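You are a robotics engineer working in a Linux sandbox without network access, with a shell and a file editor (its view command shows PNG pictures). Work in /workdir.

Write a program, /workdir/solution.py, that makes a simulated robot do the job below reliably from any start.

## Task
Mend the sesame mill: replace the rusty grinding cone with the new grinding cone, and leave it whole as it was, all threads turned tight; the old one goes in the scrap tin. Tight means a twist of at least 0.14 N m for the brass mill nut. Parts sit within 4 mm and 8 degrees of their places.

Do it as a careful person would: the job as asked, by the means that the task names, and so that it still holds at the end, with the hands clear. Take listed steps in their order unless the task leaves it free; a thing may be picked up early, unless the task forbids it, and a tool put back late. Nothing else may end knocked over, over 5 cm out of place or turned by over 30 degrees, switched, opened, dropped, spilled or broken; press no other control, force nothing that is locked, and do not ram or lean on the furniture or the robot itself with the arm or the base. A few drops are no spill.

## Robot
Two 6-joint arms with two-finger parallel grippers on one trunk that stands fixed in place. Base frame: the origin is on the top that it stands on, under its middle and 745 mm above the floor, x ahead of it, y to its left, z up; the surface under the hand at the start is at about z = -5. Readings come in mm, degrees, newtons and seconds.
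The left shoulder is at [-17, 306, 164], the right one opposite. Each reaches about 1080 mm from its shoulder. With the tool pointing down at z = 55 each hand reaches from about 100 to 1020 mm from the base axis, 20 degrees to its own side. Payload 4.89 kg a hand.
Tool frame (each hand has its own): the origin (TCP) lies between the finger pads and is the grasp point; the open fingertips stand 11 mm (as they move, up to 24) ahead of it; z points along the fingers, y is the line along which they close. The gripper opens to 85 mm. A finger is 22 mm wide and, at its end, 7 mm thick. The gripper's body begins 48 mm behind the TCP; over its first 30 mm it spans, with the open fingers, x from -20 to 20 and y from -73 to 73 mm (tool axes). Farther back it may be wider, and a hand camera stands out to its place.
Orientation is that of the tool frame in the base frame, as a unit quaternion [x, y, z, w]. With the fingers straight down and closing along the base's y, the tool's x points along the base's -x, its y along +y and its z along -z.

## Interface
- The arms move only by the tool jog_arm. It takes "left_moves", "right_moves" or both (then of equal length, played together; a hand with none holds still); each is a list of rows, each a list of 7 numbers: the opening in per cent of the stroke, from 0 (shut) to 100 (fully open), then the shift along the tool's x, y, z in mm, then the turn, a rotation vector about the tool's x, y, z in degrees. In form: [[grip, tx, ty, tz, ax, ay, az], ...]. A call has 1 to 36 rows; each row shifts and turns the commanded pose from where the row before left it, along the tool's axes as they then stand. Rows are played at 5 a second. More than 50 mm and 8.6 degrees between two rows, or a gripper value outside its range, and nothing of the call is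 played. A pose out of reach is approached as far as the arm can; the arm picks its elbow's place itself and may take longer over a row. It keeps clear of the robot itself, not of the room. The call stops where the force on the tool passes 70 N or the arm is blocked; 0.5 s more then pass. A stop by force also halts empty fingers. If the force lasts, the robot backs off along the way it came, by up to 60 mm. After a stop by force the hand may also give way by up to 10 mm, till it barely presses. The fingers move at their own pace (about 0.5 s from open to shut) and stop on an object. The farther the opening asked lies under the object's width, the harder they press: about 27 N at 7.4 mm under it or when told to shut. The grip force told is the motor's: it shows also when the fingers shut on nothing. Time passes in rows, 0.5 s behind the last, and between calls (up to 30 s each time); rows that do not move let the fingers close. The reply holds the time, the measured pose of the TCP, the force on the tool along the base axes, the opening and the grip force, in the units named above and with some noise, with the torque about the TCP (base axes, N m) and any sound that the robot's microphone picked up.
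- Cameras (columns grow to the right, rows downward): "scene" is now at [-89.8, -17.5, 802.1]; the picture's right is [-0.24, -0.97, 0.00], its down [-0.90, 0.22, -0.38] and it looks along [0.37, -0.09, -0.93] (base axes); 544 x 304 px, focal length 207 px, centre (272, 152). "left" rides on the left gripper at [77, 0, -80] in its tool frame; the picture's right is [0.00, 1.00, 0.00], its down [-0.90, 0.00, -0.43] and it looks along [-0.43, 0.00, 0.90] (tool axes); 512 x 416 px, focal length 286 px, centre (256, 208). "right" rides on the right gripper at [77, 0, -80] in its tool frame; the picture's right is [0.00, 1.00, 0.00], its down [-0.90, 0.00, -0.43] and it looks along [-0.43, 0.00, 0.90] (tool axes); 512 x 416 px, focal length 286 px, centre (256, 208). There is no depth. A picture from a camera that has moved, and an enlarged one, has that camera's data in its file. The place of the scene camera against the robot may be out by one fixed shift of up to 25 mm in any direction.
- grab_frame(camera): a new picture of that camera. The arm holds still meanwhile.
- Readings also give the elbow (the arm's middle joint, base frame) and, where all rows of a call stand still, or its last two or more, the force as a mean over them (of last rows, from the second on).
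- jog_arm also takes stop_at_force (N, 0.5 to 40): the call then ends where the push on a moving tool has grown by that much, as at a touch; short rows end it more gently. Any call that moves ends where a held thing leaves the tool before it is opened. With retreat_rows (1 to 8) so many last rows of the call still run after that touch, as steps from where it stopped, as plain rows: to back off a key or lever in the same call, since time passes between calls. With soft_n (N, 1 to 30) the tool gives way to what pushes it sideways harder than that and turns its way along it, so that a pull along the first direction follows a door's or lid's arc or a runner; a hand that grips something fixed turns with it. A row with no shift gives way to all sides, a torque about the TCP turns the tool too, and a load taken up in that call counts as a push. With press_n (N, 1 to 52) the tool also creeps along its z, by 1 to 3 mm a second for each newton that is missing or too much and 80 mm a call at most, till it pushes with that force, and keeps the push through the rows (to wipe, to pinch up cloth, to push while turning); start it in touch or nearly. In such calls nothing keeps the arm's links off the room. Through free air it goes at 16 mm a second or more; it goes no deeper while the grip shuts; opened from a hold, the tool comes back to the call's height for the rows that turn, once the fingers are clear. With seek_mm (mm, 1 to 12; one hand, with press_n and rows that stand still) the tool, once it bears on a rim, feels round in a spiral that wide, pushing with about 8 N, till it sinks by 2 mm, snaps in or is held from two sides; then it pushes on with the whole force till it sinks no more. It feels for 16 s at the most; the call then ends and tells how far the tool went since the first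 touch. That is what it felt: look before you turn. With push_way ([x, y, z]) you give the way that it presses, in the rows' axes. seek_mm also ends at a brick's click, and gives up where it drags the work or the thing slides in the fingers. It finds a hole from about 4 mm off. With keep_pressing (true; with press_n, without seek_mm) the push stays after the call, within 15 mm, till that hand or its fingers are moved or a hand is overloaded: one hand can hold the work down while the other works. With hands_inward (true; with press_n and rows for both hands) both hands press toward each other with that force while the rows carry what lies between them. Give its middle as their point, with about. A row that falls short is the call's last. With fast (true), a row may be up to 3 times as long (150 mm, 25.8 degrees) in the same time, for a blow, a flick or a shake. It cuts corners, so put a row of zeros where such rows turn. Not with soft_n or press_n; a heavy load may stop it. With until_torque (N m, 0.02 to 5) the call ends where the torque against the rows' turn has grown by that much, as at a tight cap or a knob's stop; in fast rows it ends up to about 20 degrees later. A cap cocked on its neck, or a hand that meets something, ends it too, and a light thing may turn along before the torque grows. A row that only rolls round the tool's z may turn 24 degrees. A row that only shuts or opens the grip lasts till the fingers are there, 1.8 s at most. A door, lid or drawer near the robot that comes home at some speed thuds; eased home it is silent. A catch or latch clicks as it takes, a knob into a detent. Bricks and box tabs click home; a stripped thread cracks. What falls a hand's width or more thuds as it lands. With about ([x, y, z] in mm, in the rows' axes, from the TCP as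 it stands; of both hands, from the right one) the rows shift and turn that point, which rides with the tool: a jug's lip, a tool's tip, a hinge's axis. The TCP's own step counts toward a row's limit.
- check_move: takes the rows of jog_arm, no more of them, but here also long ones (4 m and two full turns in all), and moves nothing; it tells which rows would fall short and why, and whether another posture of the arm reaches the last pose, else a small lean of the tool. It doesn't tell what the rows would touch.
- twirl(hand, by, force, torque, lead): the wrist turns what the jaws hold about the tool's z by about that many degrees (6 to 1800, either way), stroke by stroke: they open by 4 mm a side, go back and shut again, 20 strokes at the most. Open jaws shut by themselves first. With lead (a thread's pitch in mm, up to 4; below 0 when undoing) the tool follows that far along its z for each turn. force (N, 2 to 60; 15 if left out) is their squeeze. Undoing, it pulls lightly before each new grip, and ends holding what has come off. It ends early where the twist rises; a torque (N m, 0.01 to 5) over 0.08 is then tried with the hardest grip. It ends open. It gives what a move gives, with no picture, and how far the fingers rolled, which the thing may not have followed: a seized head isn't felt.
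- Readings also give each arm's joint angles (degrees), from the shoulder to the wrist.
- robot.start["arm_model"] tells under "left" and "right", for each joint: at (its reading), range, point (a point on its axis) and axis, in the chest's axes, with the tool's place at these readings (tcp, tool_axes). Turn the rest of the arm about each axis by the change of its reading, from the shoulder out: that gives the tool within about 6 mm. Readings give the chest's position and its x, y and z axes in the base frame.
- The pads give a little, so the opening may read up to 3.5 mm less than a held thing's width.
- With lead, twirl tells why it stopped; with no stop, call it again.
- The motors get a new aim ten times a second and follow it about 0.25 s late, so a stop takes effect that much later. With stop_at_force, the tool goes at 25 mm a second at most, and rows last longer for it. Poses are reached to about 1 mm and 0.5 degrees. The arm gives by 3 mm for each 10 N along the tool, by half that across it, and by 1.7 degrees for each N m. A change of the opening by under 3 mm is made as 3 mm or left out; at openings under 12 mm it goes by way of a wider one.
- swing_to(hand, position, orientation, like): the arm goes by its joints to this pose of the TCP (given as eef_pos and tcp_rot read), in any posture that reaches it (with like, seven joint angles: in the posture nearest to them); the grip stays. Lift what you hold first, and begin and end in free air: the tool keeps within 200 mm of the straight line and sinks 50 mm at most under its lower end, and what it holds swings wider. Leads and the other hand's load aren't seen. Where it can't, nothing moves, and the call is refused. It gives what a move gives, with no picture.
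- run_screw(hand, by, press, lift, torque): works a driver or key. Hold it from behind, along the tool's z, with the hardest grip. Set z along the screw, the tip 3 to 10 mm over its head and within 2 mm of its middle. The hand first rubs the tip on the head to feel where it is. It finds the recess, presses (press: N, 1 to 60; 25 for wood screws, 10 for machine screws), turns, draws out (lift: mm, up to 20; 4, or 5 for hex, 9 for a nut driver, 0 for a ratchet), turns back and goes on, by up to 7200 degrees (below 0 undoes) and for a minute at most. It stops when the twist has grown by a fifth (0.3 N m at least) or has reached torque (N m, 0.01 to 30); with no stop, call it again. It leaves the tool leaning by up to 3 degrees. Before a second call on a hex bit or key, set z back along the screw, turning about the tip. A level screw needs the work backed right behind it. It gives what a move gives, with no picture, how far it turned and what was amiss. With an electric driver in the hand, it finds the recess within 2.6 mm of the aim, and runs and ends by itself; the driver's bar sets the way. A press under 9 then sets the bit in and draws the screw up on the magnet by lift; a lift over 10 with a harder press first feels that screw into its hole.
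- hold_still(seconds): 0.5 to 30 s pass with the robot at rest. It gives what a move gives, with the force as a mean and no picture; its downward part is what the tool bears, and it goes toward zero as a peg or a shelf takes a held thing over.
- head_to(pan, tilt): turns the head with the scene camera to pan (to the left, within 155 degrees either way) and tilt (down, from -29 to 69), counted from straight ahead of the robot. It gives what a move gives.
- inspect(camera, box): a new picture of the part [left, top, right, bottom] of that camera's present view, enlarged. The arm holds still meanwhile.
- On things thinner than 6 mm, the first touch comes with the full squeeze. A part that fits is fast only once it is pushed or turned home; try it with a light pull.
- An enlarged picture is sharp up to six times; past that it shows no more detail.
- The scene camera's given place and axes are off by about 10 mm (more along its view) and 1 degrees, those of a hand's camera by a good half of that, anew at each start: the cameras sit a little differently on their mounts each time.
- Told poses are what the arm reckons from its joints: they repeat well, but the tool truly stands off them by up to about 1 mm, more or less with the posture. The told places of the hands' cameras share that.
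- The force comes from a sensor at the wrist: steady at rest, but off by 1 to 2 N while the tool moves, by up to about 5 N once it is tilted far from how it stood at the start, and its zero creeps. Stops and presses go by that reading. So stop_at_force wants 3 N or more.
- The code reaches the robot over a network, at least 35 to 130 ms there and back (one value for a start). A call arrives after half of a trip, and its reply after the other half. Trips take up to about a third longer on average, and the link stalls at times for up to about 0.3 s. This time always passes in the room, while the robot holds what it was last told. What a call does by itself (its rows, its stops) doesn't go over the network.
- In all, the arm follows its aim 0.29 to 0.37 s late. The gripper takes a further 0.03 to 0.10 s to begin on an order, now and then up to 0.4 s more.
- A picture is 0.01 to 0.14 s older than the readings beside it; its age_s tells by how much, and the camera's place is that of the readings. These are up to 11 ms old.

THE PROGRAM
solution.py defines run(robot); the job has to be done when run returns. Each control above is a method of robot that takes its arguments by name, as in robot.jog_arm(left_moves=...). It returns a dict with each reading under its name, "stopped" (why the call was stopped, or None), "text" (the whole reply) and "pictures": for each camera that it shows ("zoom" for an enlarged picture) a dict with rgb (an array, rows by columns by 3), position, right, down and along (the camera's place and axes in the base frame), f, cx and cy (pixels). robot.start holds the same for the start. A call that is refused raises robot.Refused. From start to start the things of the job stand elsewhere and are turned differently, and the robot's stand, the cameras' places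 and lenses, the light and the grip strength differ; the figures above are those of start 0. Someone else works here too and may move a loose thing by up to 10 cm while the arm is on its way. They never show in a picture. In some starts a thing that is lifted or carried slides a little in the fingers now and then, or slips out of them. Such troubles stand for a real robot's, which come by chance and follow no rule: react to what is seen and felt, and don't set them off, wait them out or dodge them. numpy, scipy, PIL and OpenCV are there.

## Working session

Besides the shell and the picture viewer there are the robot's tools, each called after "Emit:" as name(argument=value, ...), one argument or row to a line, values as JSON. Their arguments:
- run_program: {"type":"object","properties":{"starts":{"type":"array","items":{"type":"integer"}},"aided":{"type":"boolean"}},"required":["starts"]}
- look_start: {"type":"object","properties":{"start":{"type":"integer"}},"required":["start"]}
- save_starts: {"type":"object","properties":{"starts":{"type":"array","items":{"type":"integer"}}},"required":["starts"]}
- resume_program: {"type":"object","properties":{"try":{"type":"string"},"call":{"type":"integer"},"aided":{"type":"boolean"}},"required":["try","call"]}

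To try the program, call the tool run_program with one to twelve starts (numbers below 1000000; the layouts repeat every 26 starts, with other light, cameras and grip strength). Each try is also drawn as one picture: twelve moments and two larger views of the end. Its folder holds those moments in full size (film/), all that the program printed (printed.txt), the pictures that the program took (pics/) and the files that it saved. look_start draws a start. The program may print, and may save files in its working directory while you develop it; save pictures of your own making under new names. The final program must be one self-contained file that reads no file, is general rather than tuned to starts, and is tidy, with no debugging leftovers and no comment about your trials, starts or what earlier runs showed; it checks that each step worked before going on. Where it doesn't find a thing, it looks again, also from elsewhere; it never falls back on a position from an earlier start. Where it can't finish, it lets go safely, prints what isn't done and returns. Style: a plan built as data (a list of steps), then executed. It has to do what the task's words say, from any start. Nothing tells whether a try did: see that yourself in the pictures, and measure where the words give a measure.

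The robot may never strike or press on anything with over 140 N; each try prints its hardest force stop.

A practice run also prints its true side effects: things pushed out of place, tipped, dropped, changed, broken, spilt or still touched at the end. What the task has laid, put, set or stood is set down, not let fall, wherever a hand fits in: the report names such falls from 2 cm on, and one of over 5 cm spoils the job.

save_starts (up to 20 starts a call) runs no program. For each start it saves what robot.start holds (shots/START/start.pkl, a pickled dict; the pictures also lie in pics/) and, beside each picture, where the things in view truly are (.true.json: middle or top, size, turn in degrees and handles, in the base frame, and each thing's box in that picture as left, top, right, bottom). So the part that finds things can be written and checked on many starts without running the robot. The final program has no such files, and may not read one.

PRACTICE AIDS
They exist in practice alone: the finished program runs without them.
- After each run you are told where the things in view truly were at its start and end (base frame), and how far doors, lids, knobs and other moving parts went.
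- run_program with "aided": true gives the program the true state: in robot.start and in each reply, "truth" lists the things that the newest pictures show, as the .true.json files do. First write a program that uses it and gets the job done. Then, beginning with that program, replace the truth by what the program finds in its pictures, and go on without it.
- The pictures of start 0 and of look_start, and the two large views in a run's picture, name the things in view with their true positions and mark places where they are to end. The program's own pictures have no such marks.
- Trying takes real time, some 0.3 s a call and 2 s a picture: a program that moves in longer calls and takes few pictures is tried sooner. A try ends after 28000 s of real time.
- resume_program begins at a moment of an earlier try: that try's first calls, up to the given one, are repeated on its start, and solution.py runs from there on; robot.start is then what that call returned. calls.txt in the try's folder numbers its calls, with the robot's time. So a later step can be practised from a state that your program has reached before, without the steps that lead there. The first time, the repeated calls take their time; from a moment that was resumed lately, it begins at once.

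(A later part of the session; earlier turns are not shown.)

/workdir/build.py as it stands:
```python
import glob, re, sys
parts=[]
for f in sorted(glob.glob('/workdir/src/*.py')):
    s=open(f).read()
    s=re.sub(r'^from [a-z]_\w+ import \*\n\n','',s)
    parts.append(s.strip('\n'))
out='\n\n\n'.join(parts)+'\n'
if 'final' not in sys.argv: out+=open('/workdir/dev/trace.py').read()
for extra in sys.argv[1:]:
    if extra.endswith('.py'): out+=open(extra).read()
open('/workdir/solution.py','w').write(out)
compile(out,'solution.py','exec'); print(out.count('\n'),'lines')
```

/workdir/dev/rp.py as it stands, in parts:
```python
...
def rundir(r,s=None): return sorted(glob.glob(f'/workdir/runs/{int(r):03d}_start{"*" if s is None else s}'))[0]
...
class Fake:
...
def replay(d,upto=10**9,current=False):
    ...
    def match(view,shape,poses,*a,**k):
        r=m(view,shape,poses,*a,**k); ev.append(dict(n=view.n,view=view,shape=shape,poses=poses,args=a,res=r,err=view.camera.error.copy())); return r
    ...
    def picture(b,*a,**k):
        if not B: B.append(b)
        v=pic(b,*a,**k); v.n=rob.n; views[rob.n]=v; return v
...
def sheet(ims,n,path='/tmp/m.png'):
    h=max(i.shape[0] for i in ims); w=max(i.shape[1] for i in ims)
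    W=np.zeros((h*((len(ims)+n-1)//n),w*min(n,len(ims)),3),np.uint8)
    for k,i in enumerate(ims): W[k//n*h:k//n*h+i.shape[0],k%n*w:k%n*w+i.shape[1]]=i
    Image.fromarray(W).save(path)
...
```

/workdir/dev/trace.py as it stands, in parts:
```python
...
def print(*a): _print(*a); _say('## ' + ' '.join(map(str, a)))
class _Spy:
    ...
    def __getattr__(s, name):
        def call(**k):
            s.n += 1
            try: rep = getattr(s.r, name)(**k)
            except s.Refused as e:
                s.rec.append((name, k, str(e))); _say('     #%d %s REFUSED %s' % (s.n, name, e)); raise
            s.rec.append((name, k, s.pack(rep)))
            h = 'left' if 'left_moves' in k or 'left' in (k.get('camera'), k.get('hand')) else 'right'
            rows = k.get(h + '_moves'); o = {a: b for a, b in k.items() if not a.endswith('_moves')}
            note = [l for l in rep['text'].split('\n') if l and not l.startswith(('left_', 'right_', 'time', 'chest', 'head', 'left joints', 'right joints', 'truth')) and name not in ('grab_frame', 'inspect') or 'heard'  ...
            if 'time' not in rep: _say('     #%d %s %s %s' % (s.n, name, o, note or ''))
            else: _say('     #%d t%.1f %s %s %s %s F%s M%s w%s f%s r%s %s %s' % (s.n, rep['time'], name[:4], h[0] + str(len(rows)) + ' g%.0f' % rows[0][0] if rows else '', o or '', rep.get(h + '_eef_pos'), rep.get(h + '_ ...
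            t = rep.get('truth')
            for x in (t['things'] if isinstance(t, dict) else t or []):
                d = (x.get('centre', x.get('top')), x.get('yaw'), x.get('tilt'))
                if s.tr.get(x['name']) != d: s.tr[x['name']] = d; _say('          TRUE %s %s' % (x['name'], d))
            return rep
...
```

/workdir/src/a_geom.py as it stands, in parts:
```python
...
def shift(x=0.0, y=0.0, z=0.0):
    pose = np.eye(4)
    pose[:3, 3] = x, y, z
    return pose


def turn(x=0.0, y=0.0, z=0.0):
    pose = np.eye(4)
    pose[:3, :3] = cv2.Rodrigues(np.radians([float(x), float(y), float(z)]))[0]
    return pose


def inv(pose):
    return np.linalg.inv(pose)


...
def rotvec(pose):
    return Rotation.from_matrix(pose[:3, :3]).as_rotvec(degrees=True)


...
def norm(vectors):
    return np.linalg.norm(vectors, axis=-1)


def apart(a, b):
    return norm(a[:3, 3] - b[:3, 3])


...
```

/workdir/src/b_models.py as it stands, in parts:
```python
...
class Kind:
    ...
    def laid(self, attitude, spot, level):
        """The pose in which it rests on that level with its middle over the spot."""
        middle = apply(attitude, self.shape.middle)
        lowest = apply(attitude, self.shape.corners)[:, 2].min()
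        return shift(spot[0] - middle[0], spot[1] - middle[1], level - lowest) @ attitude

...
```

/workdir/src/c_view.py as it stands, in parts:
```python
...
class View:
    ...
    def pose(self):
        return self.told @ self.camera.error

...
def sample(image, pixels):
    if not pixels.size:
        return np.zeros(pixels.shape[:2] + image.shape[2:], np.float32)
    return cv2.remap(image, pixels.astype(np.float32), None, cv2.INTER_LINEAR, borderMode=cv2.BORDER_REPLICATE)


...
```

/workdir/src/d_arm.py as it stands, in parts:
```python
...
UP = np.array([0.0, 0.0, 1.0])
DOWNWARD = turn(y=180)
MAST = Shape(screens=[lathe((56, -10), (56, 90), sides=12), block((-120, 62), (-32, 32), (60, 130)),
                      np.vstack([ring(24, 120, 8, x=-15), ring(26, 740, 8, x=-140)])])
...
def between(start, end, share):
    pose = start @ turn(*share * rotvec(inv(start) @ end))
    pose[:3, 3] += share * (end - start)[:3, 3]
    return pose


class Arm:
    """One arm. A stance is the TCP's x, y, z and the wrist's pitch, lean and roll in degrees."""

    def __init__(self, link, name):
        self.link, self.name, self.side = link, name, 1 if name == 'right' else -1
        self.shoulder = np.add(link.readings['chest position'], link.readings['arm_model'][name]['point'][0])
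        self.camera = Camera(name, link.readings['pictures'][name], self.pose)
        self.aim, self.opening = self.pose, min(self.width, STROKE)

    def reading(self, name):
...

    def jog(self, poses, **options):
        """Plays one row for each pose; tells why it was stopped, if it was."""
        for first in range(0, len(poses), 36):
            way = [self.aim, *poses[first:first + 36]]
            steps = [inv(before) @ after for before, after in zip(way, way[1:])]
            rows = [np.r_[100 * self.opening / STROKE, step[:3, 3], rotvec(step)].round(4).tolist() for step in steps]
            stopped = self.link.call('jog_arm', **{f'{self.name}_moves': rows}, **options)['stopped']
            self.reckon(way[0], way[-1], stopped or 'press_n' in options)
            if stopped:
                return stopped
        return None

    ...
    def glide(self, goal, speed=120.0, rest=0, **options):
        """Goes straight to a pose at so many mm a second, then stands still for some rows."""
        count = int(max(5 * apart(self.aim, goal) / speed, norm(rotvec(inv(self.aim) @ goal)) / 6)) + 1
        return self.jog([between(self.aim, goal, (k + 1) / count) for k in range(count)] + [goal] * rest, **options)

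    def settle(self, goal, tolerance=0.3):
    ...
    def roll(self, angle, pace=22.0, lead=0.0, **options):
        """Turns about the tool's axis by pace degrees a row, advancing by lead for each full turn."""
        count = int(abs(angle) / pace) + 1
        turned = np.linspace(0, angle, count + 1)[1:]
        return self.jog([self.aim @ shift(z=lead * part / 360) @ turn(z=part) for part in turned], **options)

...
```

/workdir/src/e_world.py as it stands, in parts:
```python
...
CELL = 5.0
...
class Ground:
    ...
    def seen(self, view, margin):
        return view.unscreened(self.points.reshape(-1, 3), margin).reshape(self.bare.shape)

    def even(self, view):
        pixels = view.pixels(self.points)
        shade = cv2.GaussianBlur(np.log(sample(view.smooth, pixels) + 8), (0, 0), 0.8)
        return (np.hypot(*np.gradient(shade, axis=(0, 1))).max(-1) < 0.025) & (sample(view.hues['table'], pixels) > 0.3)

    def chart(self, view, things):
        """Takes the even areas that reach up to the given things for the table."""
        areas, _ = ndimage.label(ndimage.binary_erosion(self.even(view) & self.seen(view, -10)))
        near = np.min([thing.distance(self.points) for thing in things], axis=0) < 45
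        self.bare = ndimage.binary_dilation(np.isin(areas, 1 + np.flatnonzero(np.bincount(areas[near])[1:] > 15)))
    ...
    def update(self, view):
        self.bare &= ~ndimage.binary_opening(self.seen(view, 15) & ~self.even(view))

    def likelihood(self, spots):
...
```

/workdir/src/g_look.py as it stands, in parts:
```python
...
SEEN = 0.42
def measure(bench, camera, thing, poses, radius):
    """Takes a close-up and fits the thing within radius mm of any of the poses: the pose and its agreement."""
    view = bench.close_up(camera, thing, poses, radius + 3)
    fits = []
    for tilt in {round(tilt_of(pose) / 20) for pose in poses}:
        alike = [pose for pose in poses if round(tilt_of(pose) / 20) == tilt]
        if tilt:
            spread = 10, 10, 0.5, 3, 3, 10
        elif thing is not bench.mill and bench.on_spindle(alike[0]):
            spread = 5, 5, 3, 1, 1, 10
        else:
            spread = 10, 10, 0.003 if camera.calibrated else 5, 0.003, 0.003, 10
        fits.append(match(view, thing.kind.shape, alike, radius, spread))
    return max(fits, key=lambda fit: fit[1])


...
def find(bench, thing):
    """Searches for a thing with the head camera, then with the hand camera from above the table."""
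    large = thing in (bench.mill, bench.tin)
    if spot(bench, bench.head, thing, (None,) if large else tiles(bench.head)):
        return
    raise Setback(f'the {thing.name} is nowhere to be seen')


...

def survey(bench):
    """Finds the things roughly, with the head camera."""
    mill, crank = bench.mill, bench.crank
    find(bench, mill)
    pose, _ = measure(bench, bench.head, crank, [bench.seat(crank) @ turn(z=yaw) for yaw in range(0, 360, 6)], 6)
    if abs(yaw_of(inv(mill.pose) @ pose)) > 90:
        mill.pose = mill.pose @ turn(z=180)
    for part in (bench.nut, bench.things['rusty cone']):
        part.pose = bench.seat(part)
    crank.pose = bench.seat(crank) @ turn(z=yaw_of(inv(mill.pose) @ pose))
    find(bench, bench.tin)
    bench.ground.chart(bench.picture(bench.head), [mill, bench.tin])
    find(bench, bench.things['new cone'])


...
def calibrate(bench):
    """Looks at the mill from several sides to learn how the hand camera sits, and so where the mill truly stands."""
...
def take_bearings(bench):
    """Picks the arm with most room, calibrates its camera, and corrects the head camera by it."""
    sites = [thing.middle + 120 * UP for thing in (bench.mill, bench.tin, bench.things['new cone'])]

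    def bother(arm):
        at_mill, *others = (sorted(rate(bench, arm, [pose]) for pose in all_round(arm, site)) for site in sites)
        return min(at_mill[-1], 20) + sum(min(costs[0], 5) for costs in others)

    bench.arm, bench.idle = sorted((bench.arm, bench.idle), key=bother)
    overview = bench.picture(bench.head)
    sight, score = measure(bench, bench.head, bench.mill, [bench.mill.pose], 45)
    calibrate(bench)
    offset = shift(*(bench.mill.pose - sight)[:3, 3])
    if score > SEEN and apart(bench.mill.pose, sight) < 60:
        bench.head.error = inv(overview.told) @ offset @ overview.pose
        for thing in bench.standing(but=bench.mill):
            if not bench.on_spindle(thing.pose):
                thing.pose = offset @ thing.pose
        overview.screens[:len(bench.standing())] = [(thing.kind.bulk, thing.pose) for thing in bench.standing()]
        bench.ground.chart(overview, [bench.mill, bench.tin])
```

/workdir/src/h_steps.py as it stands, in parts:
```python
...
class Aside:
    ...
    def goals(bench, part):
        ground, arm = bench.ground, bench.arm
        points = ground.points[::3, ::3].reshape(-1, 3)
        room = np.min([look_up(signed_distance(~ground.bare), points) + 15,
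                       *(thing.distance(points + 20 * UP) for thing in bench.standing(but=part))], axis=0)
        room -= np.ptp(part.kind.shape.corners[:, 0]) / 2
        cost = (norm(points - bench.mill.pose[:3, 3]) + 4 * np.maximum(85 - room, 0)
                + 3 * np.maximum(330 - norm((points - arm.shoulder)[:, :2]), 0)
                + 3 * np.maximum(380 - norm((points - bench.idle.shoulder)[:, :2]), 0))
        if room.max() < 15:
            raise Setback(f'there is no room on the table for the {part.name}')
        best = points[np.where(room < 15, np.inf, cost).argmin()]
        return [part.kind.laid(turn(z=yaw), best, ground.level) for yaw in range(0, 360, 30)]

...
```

View /workdir/start0/pics/000_scene.png

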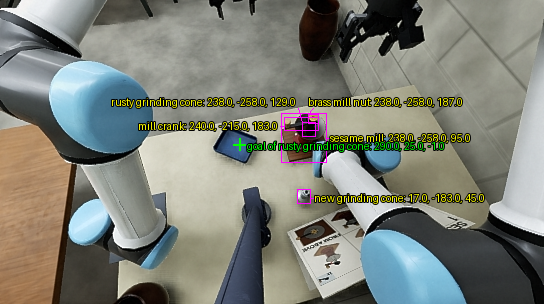

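```bash
cd /workdir && python - <<'E'
import re
def sub(f,a,b,n=1):
    s=open(f).read(); assert s.count(a)>=1,(f,a); open(f,'w').write(s.replace(a,b) if n==0 else s.replace(a,b,n))
open('dev/ed.py','w').write('''def sub(f,a,b):
    f=[p for p in __import__('glob').glob('/workdir/src/*.py')+__import__('glob').glob('/workdir/dev/*.py') if p.split('/')[-1].startswith(f)][0]
    s=open(f).read(); assert s.count(a)==1,(f,s.count(a),a); open(f,'w').write(s.replace(a,b))
''')
E
cat > /tmp/g.py <<'E'
import sys; sys.path.insert(0,'/workdir/dev')
from rp import *
ns,b,ev,views=replay(rundir(14))
print([(n,v.camera.name,v.rgb.shape) for n,v in views.items()])
ims=[]
for n,v in list(views.items())[-12:]:
    if v.f<400 and v.camera.name!='scene':
        st=np.sqrt(sum((s**2).sum(-1) for s in v.slopes))
        ims+=[v.rgb, np.dstack([(st>0.03)*255,(st>0.015)*200,(v.hues['table']<0.3)*255]).astype(np.uint8)]
sheet(ims[:6],3)
E
python /tmp/g.py
```

```text
[(1, 'scene', (304, 544, 3)), (2, 'scene', (304, 544, 3)), (3, 'scene', (304, 544, 3)), (4, 'scene', (304, 544, 3)), (5, 'scene', (304, 544, 3)), (6, 'scene', (304, 544, 3)), (7, 'scene', (304, 544, 3)), (8, 'scene', (304, 544, 3)), (9, 'scene', (304, 544, 3)), (10, 'scene', (304, 544, 3)), (11, 'scene', (304, 544, 3)), (12, 'scene', (304, 544, 3)), (13, 'scene', (304, 544, 3)), (14, 'scene', (304, 544, 3)), (16, 'right', (416, 512, 3)), (18, 'right', (416, 512, 3)), (20, 'right', (416, 512, 3)), (22, 'right', (416, 512, 3)), (24, 'right', (416, 512, 3)), (26, 'right', (416, 512, 3)), (27, 'right', (416, 512, 3)), (86, 'right', (416, 512, 3)), (88, 'right', (416, 512, 3)), (89, 'right', (416, 512, 3)), (90, 'right', (416, 512, 3)), (92, 'right', (416, 512, 3)), (93, 'right', (416, 512, 3)), (94, 'right', (416, 512, 3)), (96, 'right',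 (416, 512, 3)), (97, 'right', (416, 512, 3)), (98, 'right', (416, 512, 3)), (100, 'right', (416, 512, 3)), (101, 'right', (416, 512, 3)), (102, 'right', (416, 512, 3))]
```

View /tmp/m.png

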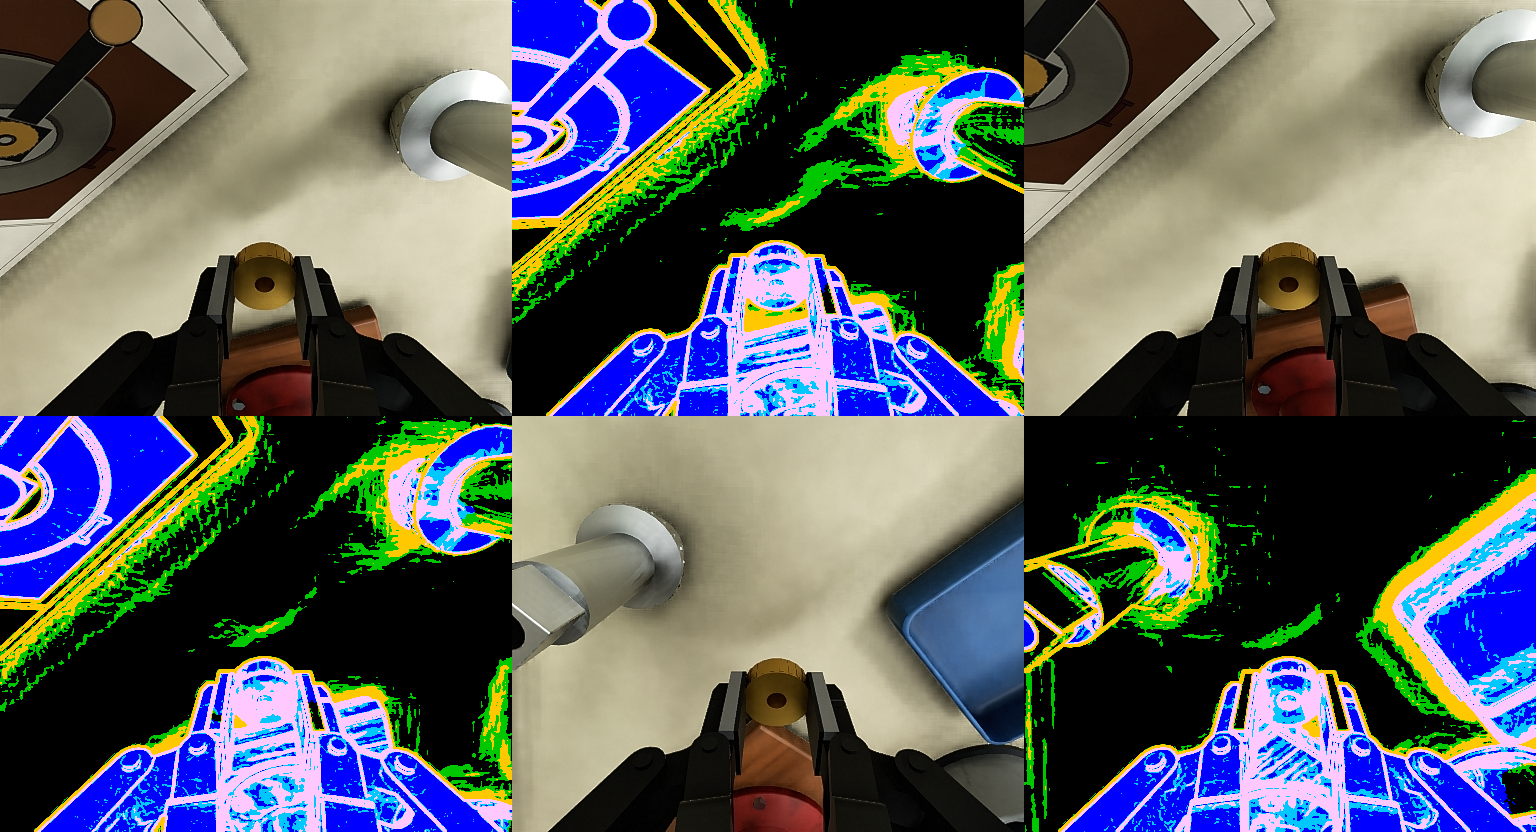

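```bash
cd /workdir && python - <<'E'
import sys; sys.path.insert(0,'dev')
from ed import sub
sub('e_','''    def even(self, view):
        pixels = view.pixels(self.points)
        shade = cv2.GaussianBlur(np.log(sample(view.smooth, pixels) + 8), (0, 0), 0.8)
        return (np.hypot(*np.gradient(shade, axis=(0, 1))).max(-1) < 0.025) & (sample(view.hues['table'], pixels) > 0.3)

    def chart(self, view, things):
        """Takes the even areas that reach up to the given things for the table."""
        areas, _ = ndimage.label(ndimage.binary_erosion(self.even(view) & self.seen(view, -10)))
''','''    def coloured(self, view):
        return sample(view.hues['table'], view.pixels(self.points)) > 0.3

    def chart(self, view, things):
        """Takes the even areas that reach up to the given things for the table."""
        shade = cv2.GaussianBlur(np.log(sample(view.smooth, view.pixels(self.points)) + 8), (0, 0), 0.8)
        even = np.hypot(*np.gradient(shade, axis=(0, 1))).max(-1) < 0.025
        areas, _ = ndimage.label(ndimage.binary_erosion(even & self.coloured(view) & self.seen(view, -10)))
''')
sub('e_','''        self.bare &= ~ndimage.binary_opening(self.seen(view, 15) & ~self.even(view))
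''','''        self.bare &= ~ndimage.binary_opening(self.seen(view, 15) & ~self.coloured(view))

    def slide(self, offset):
        self.bare, self.room = (ndimage.shift(layer, offset[:2] / CELL, order=0, mode='nearest')
                                for layer in (self.bare, self.room))
''')
sub('g_','''        else:
            spread = 10, 10, 0.003 if camera.calibrated else 5, 0.003, 0.003, 10
        fits.append(match(view, thing.kind.shape, alike, radius, spread))
''','''        elif camera.calibrated or thing is not bench.mill:
            spread = 10, 10, 0.003, 0.003, 0.003, 10
        else:
            spread = 10, 10, 20, 0.003, 0.003, 10
            alike = [shift(*share * (view.eye - pose[:3, 3])) @ pose for pose in alike for share in (0, -0.03, 0.03)]
        fits.append(match(view, thing.kind.shape, alike, radius, spread))
''')
sub('g_','''def survey(bench):
    """Finds the things roughly, with the head camera."""
    mill, crank = bench.mill, bench.crank
    find(bench, mill)
''','''def correct_head(bench, offset):
    head = bench.head
    head.error = inv(head.mount) @ shift(*offset) @ head.mount @ head.error


def survey(bench):
    """Finds the things roughly, with the head camera."""
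    mill, crank = bench.mill, bench.crank
    find(bench, mill)
    correct_head(bench, (bench.ground.level - mill.pose[2, 3]) * UP)
    mill.pose[2, 3] = bench.ground.level
''')
s=open('src/g_look.py').read()
i=s.index('    overview = bench.picture(bench.head)')
s=s[:i]+'''    sight, score = measure(bench, bench.head, bench.mill, [bench.mill.pose], 45)
    calibrate(bench)
    offset = (bench.mill.pose - sight)[:3, 3]
    if score > SEEN and norm(offset) < 60:
        correct_head(bench, offset)
        bench.ground.slide(offset)
        for thing in (bench.tin, bench.things['new cone']):
            thing.pose = thing.kind.laid(thing.pose, thing.middle + offset, bench.ground.level)
'''
open('src/g_look.py','w').write(s)
sub('d_','''        """Plays one row for each pose; tells why it was stopped, if it was."""
''','''        """Goes through the poses, each in one row if a row can be that long; tells why it was stopped, if it was."""
        poses = [pose for start, end in zip([self.aim, *poses], poses) for pose in divided(start, end, 49, turning)]
''')
sub('d_','def jog(self, poses, **options)','def jog(self, poses, turning=8.5, **options)')
sub('d_','''class Arm:
''','''def divided(start, end, length, angle):
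    count = int(max(apart(start, end) / length, norm(rotvec(inv(start) @ end)) / angle)) + 1
    return [between(start, end, (k + 1) / count) for k in range(count)]


class Arm:
''')
sub('d_','''        count = int(max(5 * apart(self.aim, goal) / speed, norm(rotvec(inv(self.aim) @ goal)) / 6)) + 1
        return self.jog([between(self.aim, goal, (k + 1) / count) for k in range(count)] + [goal] * rest, **options)
''','''        return self.jog(divided(self.aim, goal, speed / 5, 6) + [goal] * rest, **options)
''')
sub('d_','for part in turned], **options)','for part in turned], 23, **options)')
sub('d_','DOWNWARD = turn(y=180)\n','')
sub('h_','''4 * np.maximum(85 - room, 0)''','''6 * np.maximum(100 - room, 0)''')
sub('trace','''                if s.tr.get(x['name']) != d: s.tr[x['name']] = d; _say''','''                key = x['name'], 'centre' in x, str(x.get('size'))
                if s.tr.get(key) != d: s.tr[key] = d; _say''')
E
python build.py; grep -m6 "TRUE scrap" runs/014_start2/log.txt
```

```text
1525 lines
          TRUE scrap tin ([73.0, -162.0, 1.0], -119.0, None)
          TRUE scrap tin ([73.0, -162.0, 12.0], -119.0, 0)
          TRUE scrap tin ([73.0, -162.0, 1.0], -119.0, None)
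          TRUE scrap tin ([73.0, -162.0, 12.0], -119.0, 0)
          TRUE scrap tin ([73.0, -162.0, 1.0], -119.0, None)
          TRUE scrap tin ([73.0, -162.0, 12.0], -119.0, 0)
```

Emit:
run_program(
  starts=[2,5],
  aided=true,
)

```text
start 2: the program ran to its end; ended at 520 s after 335 calls; force stops 0; side effects: none; picture: runs/015_start2/film.png
truly, at the start (base frame, mm): sesame mill middle [159.0, 80.0, 96.0], turned -110.0 degrees; new grinding cone middle [292.0, -113.0, 47.0], turned 59.0 degrees; mill crank middle [144.0, 39.0, 184.0], turned -110.0 degrees; brass mill nut middle [159.0, 80.0, 189.0], turned -110.0 degrees; rusty grinding cone middle [159.0, 80.0, 130.0], turned -110.0 degrees; scrap tin top [73.0, -162.0, 1.0], turned -119.0 degrees; sesame mill leaflet middle [480.0, 145.0, 129.0], turned -94.0 degrees; shed crock middle [554.0, -545.0, 73.0], turned -91.0 degrees
truly, at the end (base frame, mm): sesame mill middle [159.0, 80.0, 96.0], turned -110.0 degrees; new grinding cone middle [160.0, 80.0, 130.0], turned -111.0 degrees; mill crank middle [144.0, 39.0, 184.0], turned -111.0 degrees; brass mill nut middle [159.0, 80.0, 189.0], turned -78.0 degrees; rusty grinding cone middle [74.0, -149.0, 51.0], turned -119.0 degrees; scrap tin top [73.0, -162.0, 1.0], turned -119.0 degrees; scrap tin middle [73.0, -162.0, 12.0], turned -119.0 degrees; sesame mill leaflet middle [480.0, 145.0, 129.0], turned -94.0 degrees
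Done: find the mill, the scrap tin and the new cone.
Done: measure the mill.
Done: unscrew the nut and lay it aside.
Done: lift off the crank and lay it aside.
Done: put the rusty cone in the scrap tin.
Done: fit the new cone.
Done: fit the crank.
Done: set the nut on the spindle.
Setback: the nut is not tight on its seat.
Not done: turn the nut tight; take the hand away.
calls 335 cpu 19

start 5: the program ran to its end; ended at 349 s after 237 calls; force stops 0; side effects: none; picture: runs/015_start5/film.png
truly, at the start (base frame, mm): sesame mill middle [206.0, 41.0, 90.0], turned -72.0 degrees; new grinding cone middle [351.0, -100.0, 40.0], turned -176.0 degrees; mill crank middle [220.0, 0.0, 178.0], turned -72.0 degrees; brass mill nut middle [206.0, 41.0, 182.0], turned -72.0 degrees; rusty grinding cone middle [206.0, 41.0, 124.0], turned -72.0 degrees; scrap tin top [132.0, -185.0, -6.0], turned -102.0 degrees; sesame mill leaflet middle [450.0, 271.0, 123.0], turned -94.0 degrees; shed crock middle [557.0, -576.0, 66.0], turned -87.0 degrees
truly, at the end (base frame, mm): sesame mill middle [206.0, 41.0, 90.0], turned -72.0 degrees; new grinding cone middle [207.0, 41.0, 124.0], turned -161.0 degrees; mill crank middle [221.0, 0.0, 178.0], turned -71.0 degrees; brass mill nut middle [406.0, -249.0, -2.0], turned -169.0 degrees; rusty grinding cone middle [135.0, -197.0, 44.0], turned -102.0 degrees; scrap tin top [132.0, -185.0, -6.0], turned -102.0 degrees; scrap tin middle [132.0, -185.0, 5.0], turned -102.0 degrees; sesame mill leaflet middle [397.0, 302.0, 123.0], turned -98.0 degrees
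Done: find the mill, the scrap tin and the new cone.
Done: measure the mill.
Done: unscrew the nut and lay it aside.
Done: lift off the crank and lay it aside.
Done: put the rusty cone in the scrap tin.
Done: fit the new cone.
Setback: the crank is not seen on the mill.
Not done: fit the crank; set the nut on the spindle; turn the nut tight; take the hand away.
calls 237 cpu 17
```

```bash
cd /workdir && sed -n '/Done: set the nut/,$p' runs/015_start2/log.txt | grep -v "TRUE" | cut -c1-200 | head -90
```

```text
## Done: set the nut on the spindle.
> reach_for(nut, [(159.34 80.23 187.70 y-174.2 t0.2)])
  choose_grasp(nut, [(159.34 80.23 187.70 y-174.2 t0.2)]) = (0.00 0.00 29.00 y90.0 t180.0)
> travel((159.28 80.31 271.70 y-110.3 t180.0), [(159.28 80.31 216.70 y33.5 t180.0) ..11])
     #227 t332.2 jog_ r2 g56  [158.9, 80.9, 271.0] F[-0.5, 0.3, 0.7] M[-0.05, -0.06, 0.0] w47.9 f0.1 r-5.9  
> confirm(nut)
> confirm(mill)
     #228 inspect {'camera': 'right', 'box': [123, 48, 401, 274]} 
  match(., [(159.26 80.46 -3.11 y-110.5 t0.0), (159.26 80.46 -3.11 y-115.5 t0.0), (159.26 80.46 -3.11 y-105.5 t0.0)], 12, [10 ..6]) = [(159.55 80.53 -3.11 y-110.5 t0.0), 0.83]
  measure(right, mill, [(159.26 80.46 -3.11 y-110.5 t0.0), (159.26 80.46 -3.11 y-115.5 t0.0), (159.26 80.46 -3.11 y-105.5 t0.0)], 12) = [(159.55 80.53 -3.11 y-110.5 t0.0), 0.83]
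  confirm(mill) = True
     #229 inspect {'camera': 'right', 'box': [216, 184, 307, 257]} 
  match(., [(159.62 80.30 187.70 y-174.2 t0.2)], 4, [5 ..6]) = [(159.54 80.51 187.60 y-172.8 t0.0), 0.86]
  measure(right, nut, [(159.62 80.30 187.70 y-174.2 t0.2)], 4) = [(159.54 80.51 187.60 y-172.8 t0.0), 0.86]
  confirm(nut) = True
  choose_grasp(nut, [(159.34 80.23 187.70 y-174.2 t0.2)]) = (0.00 0.00 29.00 y90.0 t180.0)
> travel((159.56 80.52 271.60 y-110.3 t180.0), [(159.56 80.52 216.60 y33.5 t180.0) ..11])
     #230 t333.7 jog_ r2 g56  [159.0, 80.8, 271.1] F[-0.5, 0.5, 0.3] M[-0.08, -0.07, -0.01] w47.9 f0.0 r-5.9  
     #231 t334.8 jog_ r2 g56  [160.0, 81.1, 238.6] F[-0.5, 0.5, 1.0] M[-0.08, -0.08, 0.0] w47.9 f0.1 r-6.0  
     #232 t336.4 jog_ r1 g56 {'stop_at_force': 10.0} [159.6, 80.4, 216.6] F[-0.6, 0.6, 1.2] M[-0.08, -0.08, 0.01] w47.9 f0.0 r-6.0  
     #233 t337.5 jog_ r2 g48  [159.7, 80.5, 216.6] F[-0.7, 0.1, 1.2] M[-0.03, -0.09, -0.01] w40.9 f0.0 r-6.0  
     #234 t339.6 jog_ r7 g48  [159.6, 80.7, 216.4] F[-0.5, 0.9, 0.7] M[-0.14, -0.06, 0.01] w41.2 f0.1 r-155.3  
     #235 t340.5 jog_ r1 g48  [159.6, 80.6, 216.5] F[-0.3, 0.7, 1.0] M[-0.11, -0.03, 0.0] w41.2 f0.2 r-155.1  
     #236 t341.8 jog_ r3 g48  [159.6, 80.6, 216.5] F[-0.3, 0.8, 0.8] M[-0.11, -0.04, 0.0] w41.2 f0.0 r-155.1  
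     #237 t343.1 jog_ r2 g30  [159.7, 80.5, 216.6] F[-0.6, 0.9, 0.7] M[-0.13, -0.08, 0.01] w29.7 f17.3 r-155.1  
     #238 t347.5 jog_ r14 g30 {'until_torque': 0.1} [159.6, 79.7, 215.6] F[-0.4, -3.9, 1.1] M[-0.25, -0.02, 0.04] w27.7 f17.3 r139.8  
     #239 t348.8 jog_ r3 g30  [159.6, 79.7, 215.6] F[-0.7, -4.1, 1.0] M[-0.22, -0.07, 0.02] w27.7 f17.6 r139.9  
     #240 t350.5 jog_ r2 g48  [159.6, 79.7, 215.6] F[-0.5, 0.3, 0.8] M[-0.04, -0.06, 0.01] w41.2 f0.2 r140.1  
     #241 t354.0 jog_ r14 g48  [159.7, 80.6, 215.5] F[-0.5, 0.0, 0.3] M[-0.01, -0.07, 0.0] w41.2 f0.0 r-155.1  
     #242 t354.9 jog_ r1 g48  [159.6, 80.6, 215.5] F[-0.9, 0.1, 0.3] M[-0.02, -0.12, 0.0] w41.2 f0.1 r-154.9  
     #243 t356.2 jog_ r3 g48  [159.6, 80.6, 215.5] F[-0.8, 0.4, 0.1] M[-0.08, -0.1, 0.0] w41.2 f0.0 r-154.9  
     #244 t357.5 jog_ r2 g30  [159.6, 80.7, 215.6] F[-0.6, 0.1, 0.4] M[-0.02, -0.09, -0.01] w30.0 f17.7 r-154.9  
     #245 t362.7 jog_ r14 g30 {'until_torque': 0.1} [159.5, 80.7, 214.4] F[-4.3, -0.6, 1.1] M[-0.1, -0.06, 0.03] w30.0 f17.7 r140.1  
     #246 t364.0 jog_ r3 g30  [159.6, 80.7, 214.4] F[-3.8, -0.6, 1.0] M[-0.09, -0.05, 0.02] w30.0 f17.6 r140.2  
     #247 t365.3 jog_ r2 g48  [159.6, 80.7, 214.4] F[-0.7, 0.1, 0.1] M[-0.02, -0.1, -0.01] w41.2 f0.0 r139.7  
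     #248 t368.8 jog_ r14 g48  [159.9, 80.7, 214.2] F[-1.1, 0.1, 0.2] M[-0.03, -0.15, 0.0] w41.2 f0.1 r-155.1  
     #249 t369.7 jog_ r1 g48  [159.9, 80.7, 214.2] F[-0.6, 0.5, 0.1] M[-0.09, -0.09, 0.01] w41.2 f0.1 r-154.9  
     #250 t371.1 jog_ r3 g48  [159.9, 80.7, 214.2] F[-0.7, 0.4, 0.4] M[-0.08, -0.1, 0.0] w41.2 f0.1 r-154.9  
     #251 t372.6 jog_ r2 g30  [159.9, 80.7, 214.4] F[-0.6, 0.3, 0.7] M[-0.04, -0.09, 0.01] w27.7 f17.3 r-154.9  
     #252 t376.1 jog_ r14 g30 {'until_torque': 0.1} [159.2, 81.0, 212.9] F[-3.4, -1.0, 3.1] M[-0.04, -0.1, 0.03] w27.7 f17.9 r139.9  
     #253 t377.4 jog_ r3 g30  [159.2, 81.0, 212.9] F[-3.2, -0.5, 3.5] M[-0.12, -0.06, 0.02] w27.7 f17.2 r139.9  
     #254 t378.7 jog_ r2 g48  [159.3, 81.0, 212.6] F[-0.4, 0.0, -0.1] M[-0.02, -0.06, 0.0] w41.2 f0.0 r140.1  
     #255 t382.2 jog_ r14 g48  [159.4, 81.1, 212.6] F[-0.9, 0.3, 0.2] M[-0.05, -0.13, 0.01] w41.2 f0.1 r-154.9  
     #256 t383.1 jog_ r1 g48  [159.4, 79.9, 213.6] F[-0.6, 0.5, 0.1] M[-0.08, -0.08, 0.0] w41.2 f0.0 r-155.0  
     #257 t384.0 jog_ r1 g48  [159.4, 80.0, 213.6] F[-0.6, 0.5, 0.1] M[-0.09, -0.08, 0.0] w41.2 f0.0 r-154.9  
     #258 t385.3 jog_ r3 g48  [159.4, 80.0, 213.6] F[-0.8, 0.6, 0.3] M[-0.09, -0.1, -0.01] w41.2 f0.0 r-154.9  
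     #259 t386.6 jog_ r2 g30  [159.3, 80.1, 213.7] F[-0.9, 0.3, 0.3] M[-0.01, -0.11, 0.0] w30.0 f18.1 r-154.9  
     #260 t391.7 jog_ r14 g30 {'until_torque': 0.1} [159.6, 80.3, 212.6] F[-0.7, -0.1, 3.1] M[-0.09, -0.11, 0.03] w30.0 f17.9 r140.2  
     #261 t393.2 jog_ r3 g30  [159.6, 80.3, 212.6] F[-0.4, -0.2, 3.0] M[-0.06, -0.07, 0.04] w30.0 f18.1 r140.3  
     #262 t394.5 jog_ r2 g48  [159.3, 80.3, 211.6] F[-0.6, 0.6, 0.6] M[-0.09, -0.07, 0.0] w41.2 f0.0 r139.8  
     #263 t398.0 jog_ r14 g48  [159.7, 80.5, 212.1] F[-0.5, 0.0, 0.0] M[-0.01, -0.07, -0.01] w41.2 f0.1 r-155.3  
     #264 t398.9 jog_ r1 g48  [159.8, 80.5, 212.1] F[-0.4, 0.1, 0.0] M[-0.04, -0.05, 0.0] w41.2 f0.0 r-155.1  
     #265 t400.2 jog_ r3 g48  [159.8, 80.5, 212.1] F[-0.5, 0.0, 0.3] M[-0.02, -0.08, 0.0] w41.2 f0.0 r-155.1  
     #266 t401.7 jog_ r2 g30  [159.7, 80.6, 212.3] F[-0.7, -0.1, 0.7] M[0.02, -0.08, 0.02] w27.7 f17.7 r-155.1  
     #267 t405.6 jog_ r14 g30 {'until_torque': 0.1} [159.4, 80.5, 211.3] F[-3.4, -1.0, 3.1] M[-0.02, -0.03, 0.04] w27.7 f18.3 r140.0  
     #268 t406.9 jog_ r3 g30  [159.4, 80.5, 211.3] F[-3.4, -1.2, 3.0] M[0.01, 0.0, 0.02] w27.7 f18.2 r140.1  
     #269 t408.7 jog_ r2 g48  [159.4, 80.5, 211.2] F[-0.4, 0.1, 0.5] M[-0.02, -0.06, 0.01] w41.2 f0.1 r140.3  
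     #270 t412.2 jog_ r14 g48  [159.6, 80.6, 210.3] F[-0.2, 0.0, -0.2] M[0.0, -0.04, 0.0] w41.2 f0.1 r-154.9  
     #271 t413.1 jog_ r1 g48  [159.7, 80.7, 211.4] F[-0.5, -0.1, 0.1] M[0.01, -0.07, 0.01] w41.2 f0.2 r-154.8  
     #272 t414.4 jog_ r3 g48  [159.7, 80.7, 211.3] F[-0.4, 0.0, 0.3] M[-0.01, -0.07, 0.0] w41.2 f0.0 r-154.8  
     #273 t415.7 jog_ r2 g0  [159.7, 80.5, 211.4] F[0.0, -0.3, 0.6] M[-0.09, -0.09, 0.01] w30.0 f37.1 r-154.9  
     #274 t423.6 jog_ r36 g0 {'until_torque': 0.1} [159.0, 80.2, 210.6] F[-3.9, -0.1, 0.5] M[0.01, -0.01, 0.03] w30.0 f37.1 r57.4  
     #275 t427.1 jog_ r14 g0 {'until_torque': 0.1} [159.4, 80.6, 210.3] F[-4.2, -0.7, 0.3] M[0.03, -0.18, 0.04] w30.0 f36.4 r139.8  
     #276 t428.4 jog_ r3 g0  [159.4, 80.6, 210.3] F[-3.9, -0.7, 0.4] M[0.03, -0.14, 0.03] w30.0 f36.4 r139.8  
     #277 t429.7 jog_ r2 g48  [160.4, 80.8, 211.5] F[-0.3, 0.4, 0.5] M[-0.08, -0.04, 0.01] w40.9 f0.0 r139.7  
     #278 t433.2 jog_ r14 g48  [160.3, 81.0, 211.2] F[-0.9, 0.2, 0.3] M[-0.04, -0.13, 0.0] w40.9 f0.1 r-155.1  
     #279 t434.1 jog_ r1 g48  [159.3, 80.9, 210.8] F[-0.6, 0.0, 0.5] M[-0.01, -0.09, 0.0] w40.9 f0.0 r-154.8  
     #280 t435.4 jog_ r3 g48  [159.3, 81.0, 210.8] F[-0.5, 0.0, 0.7] M[-0.01, -0.07, 0.0] w40.9 f0.1 r-154.8  
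     #281 t436.8 jog_ r2 g0  [159.7, 80.7, 211.0] F[-0.4, 0.2, 0.8] M[-0.07, -0.11, 0.01] w27.7 f36.3 r-154.9  
     #282 t445.9 jog_ r36 g0 {'until_torque': 0.1} [159.1, 80.4, 210.3] F[-3.3, 0.0, 0.6] M[-0.04, -0.04, 0.03] w27.7 f36.5 r57.4  
     #283 t450.2 jog_ r14 g0 {'until_torque': 0.1} [159.4, 80.7, 210.1] F[-0.5, 0.6, 0.1] M[-0.01, -0.11, 0.02] w27.7 f37.1 r140.0  
     #284 t452.4 jog_ r3 g0  [159.4, 80.7, 210.1] F[-0.3, 0.6, -2.7] M[-0.01, -0.1, 0.01] w27.7 f36.9 r140.0  
     #285 t454.6 jog_ r2 g48  [159.4, 80.8, 210.8] F[-0.5, 0.3, 0.5] M[-0.05, -0.07, 0.02] w40.9 f0.1 r140.0  
     #286 t458.1 jog_ r14 g48  [159.9, 81.0, 210.5] F[-0.8, 0.1, 0.5] M[-0.03, -0.11, 0.01] w40.9 f0.1 r-155.3  
     #287 t459.0 jog_ r1 g48  [159.9, 81.0, 210.5] F[-0.6, 0.2, 0.6] M[-0.03, -0.08, 0.0] w40.9 f0.0 r-155.1  
     #288 t460.4 jog_ r3 g48  [159.9, 81.0, 210.5] F[-0.7, 0.1, 0.8] M[-0.02, -0.09, 0.0] w40.9 f0.2 r-155.1  
     #289 t461.7 jog_ r2 g0  [159.9, 81.0, 210.6] F[-0.3, 0.2, 0.6] M[-0.07, -0.07, 0.01] w30.0 f37.0 r-155.1  
     #290 t466.7 jog_ r36 g0 {'until_torque': 0.1} [159.7, 79.6, 210.3] F[-0.9, 0.3, 0.4] M[-0.1, -0.09, -0.15] w30.0 f36.5 r-44.7 STOP stopped in row 20 (right hand): the torque grew by the amount as
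     #291 t468.0 jog_ r3 g0  [159.7, 79.6, 210.3] F[-0.6, 0.6, 0.9] M[-0.09, -0.08, -0.15] w30.0 f36.6 r-45.3  
     #292 t469.3 jog_ r2 g48  [159.7, 79.6, 210.3] F[-0.7, 0.2, 0.5] M[-0.04, -0.08, 0.0] w40.9 f0.1 r-45.3  
     #293 t471.2 jog_ r6 g48  [159.8, 79.6, 210.2] F[-0.8, 0.5, 0.0] M[-0.08, -0.11, 0.0] w40.9 f0.0 r-155.5  
     #294 t472.1 jog_ r1 g48  [159.4, 80.9, 209.8] F[-0.6, 0.1, 0.5] M[-0.02, -0.07, 0.0] w40.9 f0.1 r-155.5  
     #295 t473.4 jog_ r3 g48  [159.4, 80.9, 209.8] F[-0.7, 0.1, 0.2] M[-0.02, -0.1, 0.0] w40.9 f0.2 r-155.5  
     #296 t474.8 jog_ r2 g0  [159.6, 80.7, 209.9] F[0.1, -1.1, 0.5] M[-0.04, -0.16, -0.02] w27.7 f36.8 r-155.5  
     #297 t475.6 jog_ r36 g0 {'until_torque': 0.1} [159.6, 80.7, 209.9] F[-0.2, 0.4, 0.5] M[-0.09, -0.05, -0.16] w27.7 f37.0 r-154.8 STOP stopped in row 2 (right hand): the torque grew by the amount a
     #298 t477.0 jog_ r3 g0  [159.6, 80.7, 209.9] F[-0.5, -0.3, 0.3] M[0.03, -0.05, -0.16] w27.7 f36.5 r-154.9  
     #299 t478.3 jog_ r2 g48  [159.6, 80.7, 209.8] F[-0.3, 0.0, 0.2] M[-0.01, -0.04, -0.01] w40.9 f0.0 r-154.9  
     #300 t479.2 jog_ r1 g48  [159.6, 80.7, 209.8] F[-0.1, 0.2, 0.0] M[-0.03, -0.01, 0.0] w40.9 f0.0 r-155.5  
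     #301 t480.1 jog_ r1 g48  [159.6, 80.7, 209.8] F[-0.4, 0.3, -0.1] M[-0.04, -0.05, 0.0] w40.9 f0.0 r-155.4  
     #302 t481.4 jog_ r3 g48  [159.6, 80.7, 209.8] F[-0.7, 0.3, 0.2] M[-0.06, -0.09, 0.0] w40.9 f0.2 r-155.4  
```

```bash
cd /workdir && tail -42 runs/015_start5/log.txt | cut -c1-200; grep -n -B3 "TRUE sesame mill leaflet" runs/015_start5/log.txt | cut -c1-160 | head -20
```

```text
     #222 inspect {'camera': 'left', 'box': [125, 207, 382, 416]} 
  match(., [(206.26 42.44 208.75 y-72.1 t0.3) ..9], 6, [5 ..6], (206.70 41.30 240.50 y108.1 t179.8)) = [(206.29 43.03 209.32 y-72.1 t0.2), 0.83]
  measure_hold() = None hold [ 1.7   0.05 31.19] rv [0.25 0.38]
> confirm(mill)
     #223 inspect {'camera': 'left', 'box': [98, 42, 409, 295]} 
  match(., [(206.00 42.07 -10.21 y-72.0 t0.0), (206.00 42.07 -10.21 y-77.0 t0.0), (206.00 42.07 -10.21 y-67.0 t0.0)], 12, [10 ..6]) = [(206.08 42.17 -10.21 y-71.8 t0.0), 0.71]
  measure(left, mill, [(206.00 42.07 -10.21 y-72.0 t0.0), (206.00 42.07 -10.21 y-77.0 t0.0), (206.00 42.07 -10.21 y-67.0 t0.0)], 12) = [(206.08 42.17 -10.21 y-71.8 t0.0), 0.71]
  confirm(mill) = True
     #224 t334.6 jog_ l1 g0  [206.6, 41.3, 239.9] F[1.1, 0.4, 0.1] M[0.0, 0.17, 0.02] w32.1 f26.2 r-21.6  ['hardest press of base, trunk or arm so far: 83 N', 'stops so far: 6']
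          TRUE mill crank ([220.0, 2.0, 231.0], -72.0, 1)
     #225 t335.6 jog_ l2 g0  [207.0, 41.4, 208.2] F[0.6, 0.5, 0.4] M[-0.03, 0.09, 0.03] w32.1 f27.6 r-21.7  ['hardest press of base, trunk or arm so far: 83 N', 'stops so far: 6']
          TRUE mill crank ([220.0, 2.0, 199.0], -72.0, 1)
     #226 t336.5 jog_ l1 g0  [206.9, 41.5, 208.3] F[0.6, 0.5, 0.4] M[-0.03, 0.1, 0.03] w32.1 f26.9 r-21.7  ['hardest press of base, trunk or arm so far: 83 N', 'stops so far: 6']
     #227 t337.8 jog_ l3 g0  [206.9, 41.5, 208.3] F[0.7, 0.5, 0.3] M[-0.03, 0.11, 0.03] w32.1 f27.0 r-21.7  ['hardest press of base, trunk or arm so far: 83 N', 'stops so far: 6']
     #228 t339.6 jog_ l6 g0 {'stop_at_force': 10.0} [206.7, 41.9, 199.8] F[0.6, 0.0, 0.4] M[0.06, 0.1, 0.04] w32.1 f27.2 r-21.7  ['hardest press of base, trunk or arm so far: 83 N', 'stops so far: 6']
          TRUE mill crank ([220.0, 2.0, 191.0], -72.0, 1)
     #229 t340.9 jog_ l3 g0  [206.7, 41.9, 199.9] F[0.6, 0.0, 0.2] M[0.05, 0.11, 0.04] w32.1 f26.9 r-21.7  ['hardest press of base, trunk or arm so far: 83 N', 'stops so far: 6']
     #230 t342.0 jog_ l2 g0 {'stop_at_force': 10.0} [206.5, 41.7, 192.7] F[0.4, 0.7, -0.4] M[-0.05, 0.07, 0.03] w32.1 f26.5 r-21.2  ['hardest press of base, trunk or arm so far: 83 N', 'stops so far: 
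          TRUE mill crank ([220.0, 2.0, 184.0], -71.0, 1)
     #231 t343.3 jog_ l3 g0  [206.5, 41.7, 192.7] F[0.4, 0.7, -0.3] M[-0.06, 0.08, 0.03] w32.1 f27.1 r-21.2  ['hardest press of base, trunk or arm so far: 83 N', 'stops so far: 6']
     #232 t344.5 jog_ l3 g0 {'stop_at_force': 10.0} [206.9, 41.2, 188.9] F[0.0, 0.8, 3.7] M[-0.04, 0.06, 0.02] w32.1 f27.3 r-21.2  ['hardest press of base, trunk or arm so far: 83 N', 'stops so far: 6
          TRUE mill crank ([221.0, 2.0, 180.0], -71.0, 1)
     #233 t345.8 jog_ l3 g0  [206.9, 41.2, 188.9] F[0.0, 0.9, 3.7] M[-0.05, 0.07, 0.02] w32.1 f27.4 r-21.2  ['hardest press of base, trunk or arm so far: 83 N', 'stops so far: 6']
  lower((206.80 41.72 189.47 y108.8 t179.5), 14.50) = -0.57
> let_go()
     #234 t347.1 jog_ l2 g57  [206.9, 41.2, 187.9] F[0.4, 0.7, 1.4] M[-0.08, 0.08, 0.03] w48.9 f0.1 r-20.9  ['hardest press of base, trunk or arm so far: 83 N', 'stops so far: 6']
          TRUE new grinding cone ([207.0, 41.0, 124.0], -161.0, 1)
          TRUE mill crank ([221.0, 0.0, 178.0], -71.0, 5)
     #235 t348.3 jog_ l3 g57  [206.6, 40.7, 242.8] F[0.5, 0.0, 0.4] M[0.02, 0.08, 0.01] w48.9 f0.0 r-20.8  ['hardest press of base, trunk or arm so far: 83 N', 'stops so far: 6']
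> confirm(crank)
> confirm(mill)
     #236 inspect {'camera': 'left', 'box': [100, 43, 406, 292]} 
  match(., [(206.08 42.17 -10.21 y-71.8 t0.0), (206.08 42.17 -10.21 y-76.8 t0.0), (206.08 42.17 -10.21 y-66.8 t0.0)], 12, [10 ..6]) = [(206.07 42.23 -10.21 y-71.4 t0.0), 0.69]
  measure(left, mill, [(206.08 42.17 -10.21 y-71.8 t0.0), (206.08 42.17 -10.21 y-76.8 t0.0), (206.08 42.17 -10.21 y-66.8 t0.0)], 12) = [(206.07 42.23 -10.21 y-71.4 t0.0), 0.69]
  confirm(mill) = True
     #237 inspect {'camera': 'left', 'box': [121, 162, 389, 379]} 
  match(., [(206.43 42.99 157.72 y-112.8 t0.2) ..15], 4, [5 ..6]) = [(204.87 46.95 157.56 y-71.6 t1.2), 0.53]
  measure(left, crank, [(206.43 42.99 157.72 y-112.8 t0.2) ..15], 4) = [(204.87 46.95 157.56 y-71.6 t1.2), 0.53]
  confirm(crank) = True
## Setback: the crank is not seen on the mill.
## Not done: fit the crank; set the nut on the spindle; turn the nut tight; take the hand away.
## calls 237 cpu 17
6-          TRUE brass mill nut ([206.0, 41.0, 182.0], -72.0, 0)
7-          TRUE rusty grinding cone ([206.0, 41.0, 124.0], -72.0, 0)
8-          TRUE scrap tin ([132.0, -185.0, -6.0], -102.0, None)
9:          TRUE sesame mill leaflet ([450.0, 271.0, 123.0], -94.0, 0)
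--
287-> travel((504.35 -123.87 59.67 y120.0 t179.6), [(504.35 -123.87 14.67 y120.0 t179.6)])
288-     #138 t217.4 jog_ l19 g0  [504.7, -124.9, 60.0] F[0.5, 0.9, -1.1] M[-0.07, 0.09, 0.03] w32.1 f26.6 r-20.5  ['the left forearm leant on something, up to 
289-          TRUE mill crank ([526.0, -162.0, 58.0], -60.0, 1)
290:          TRUE sesame mill leaflet ([449.0, 272.0, 123.0], -94.0, 0)
--
295-     #140 grab_frame {'camera': 'left'} 
296-     #141 t218.8 jog_ l1 g0  [503.9, -124.0, 59.8] F[0.1, 0.7, -0.9] M[-0.06, 0.04, 0.02] w32.1 f26.6 r-20.6  ['the left forearm leant on something, up to 1
297-          TRUE mill crank ([526.0, -161.0, 57.0], -60.0, 1)
298:          TRUE sesame mill leaflet ([448.0, 273.0, 123.0], -94.0, 0)
299-     #142 t220.7 jog_ l2 g0  [515.3, -132.1, 60.7] F[0.2, 0.8, -0.3] M[-0.09, 0.07, 0.01] w32.1 f26.8 r-20.6 STOP stopped in row 2 (left hand): the arm was 
300-          TRUE mill crank ([537.0, -169.0, 59.0], -60.0, 1)
301:          TRUE sesame mill leaflet ([447.0, 275.0, 123.0], -94.0, 0)
302-     #143 t222.7 jog_ l2 g0  [519.4, -135.3, 62.1] F[0.3, 0.5, -1.0] M[-0.03, 0.08, 0.0] w32.1 f26.5 r-20.6 STOP stopped in row 2 (left hand): the arm was b
303-          TRUE mill crank ([541.0, -173.0, 62.0], -60.0, 2)
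304:          TRUE sesame mill leaflet ([444.0, 277.0, 123.0], -94.0, 0)
```

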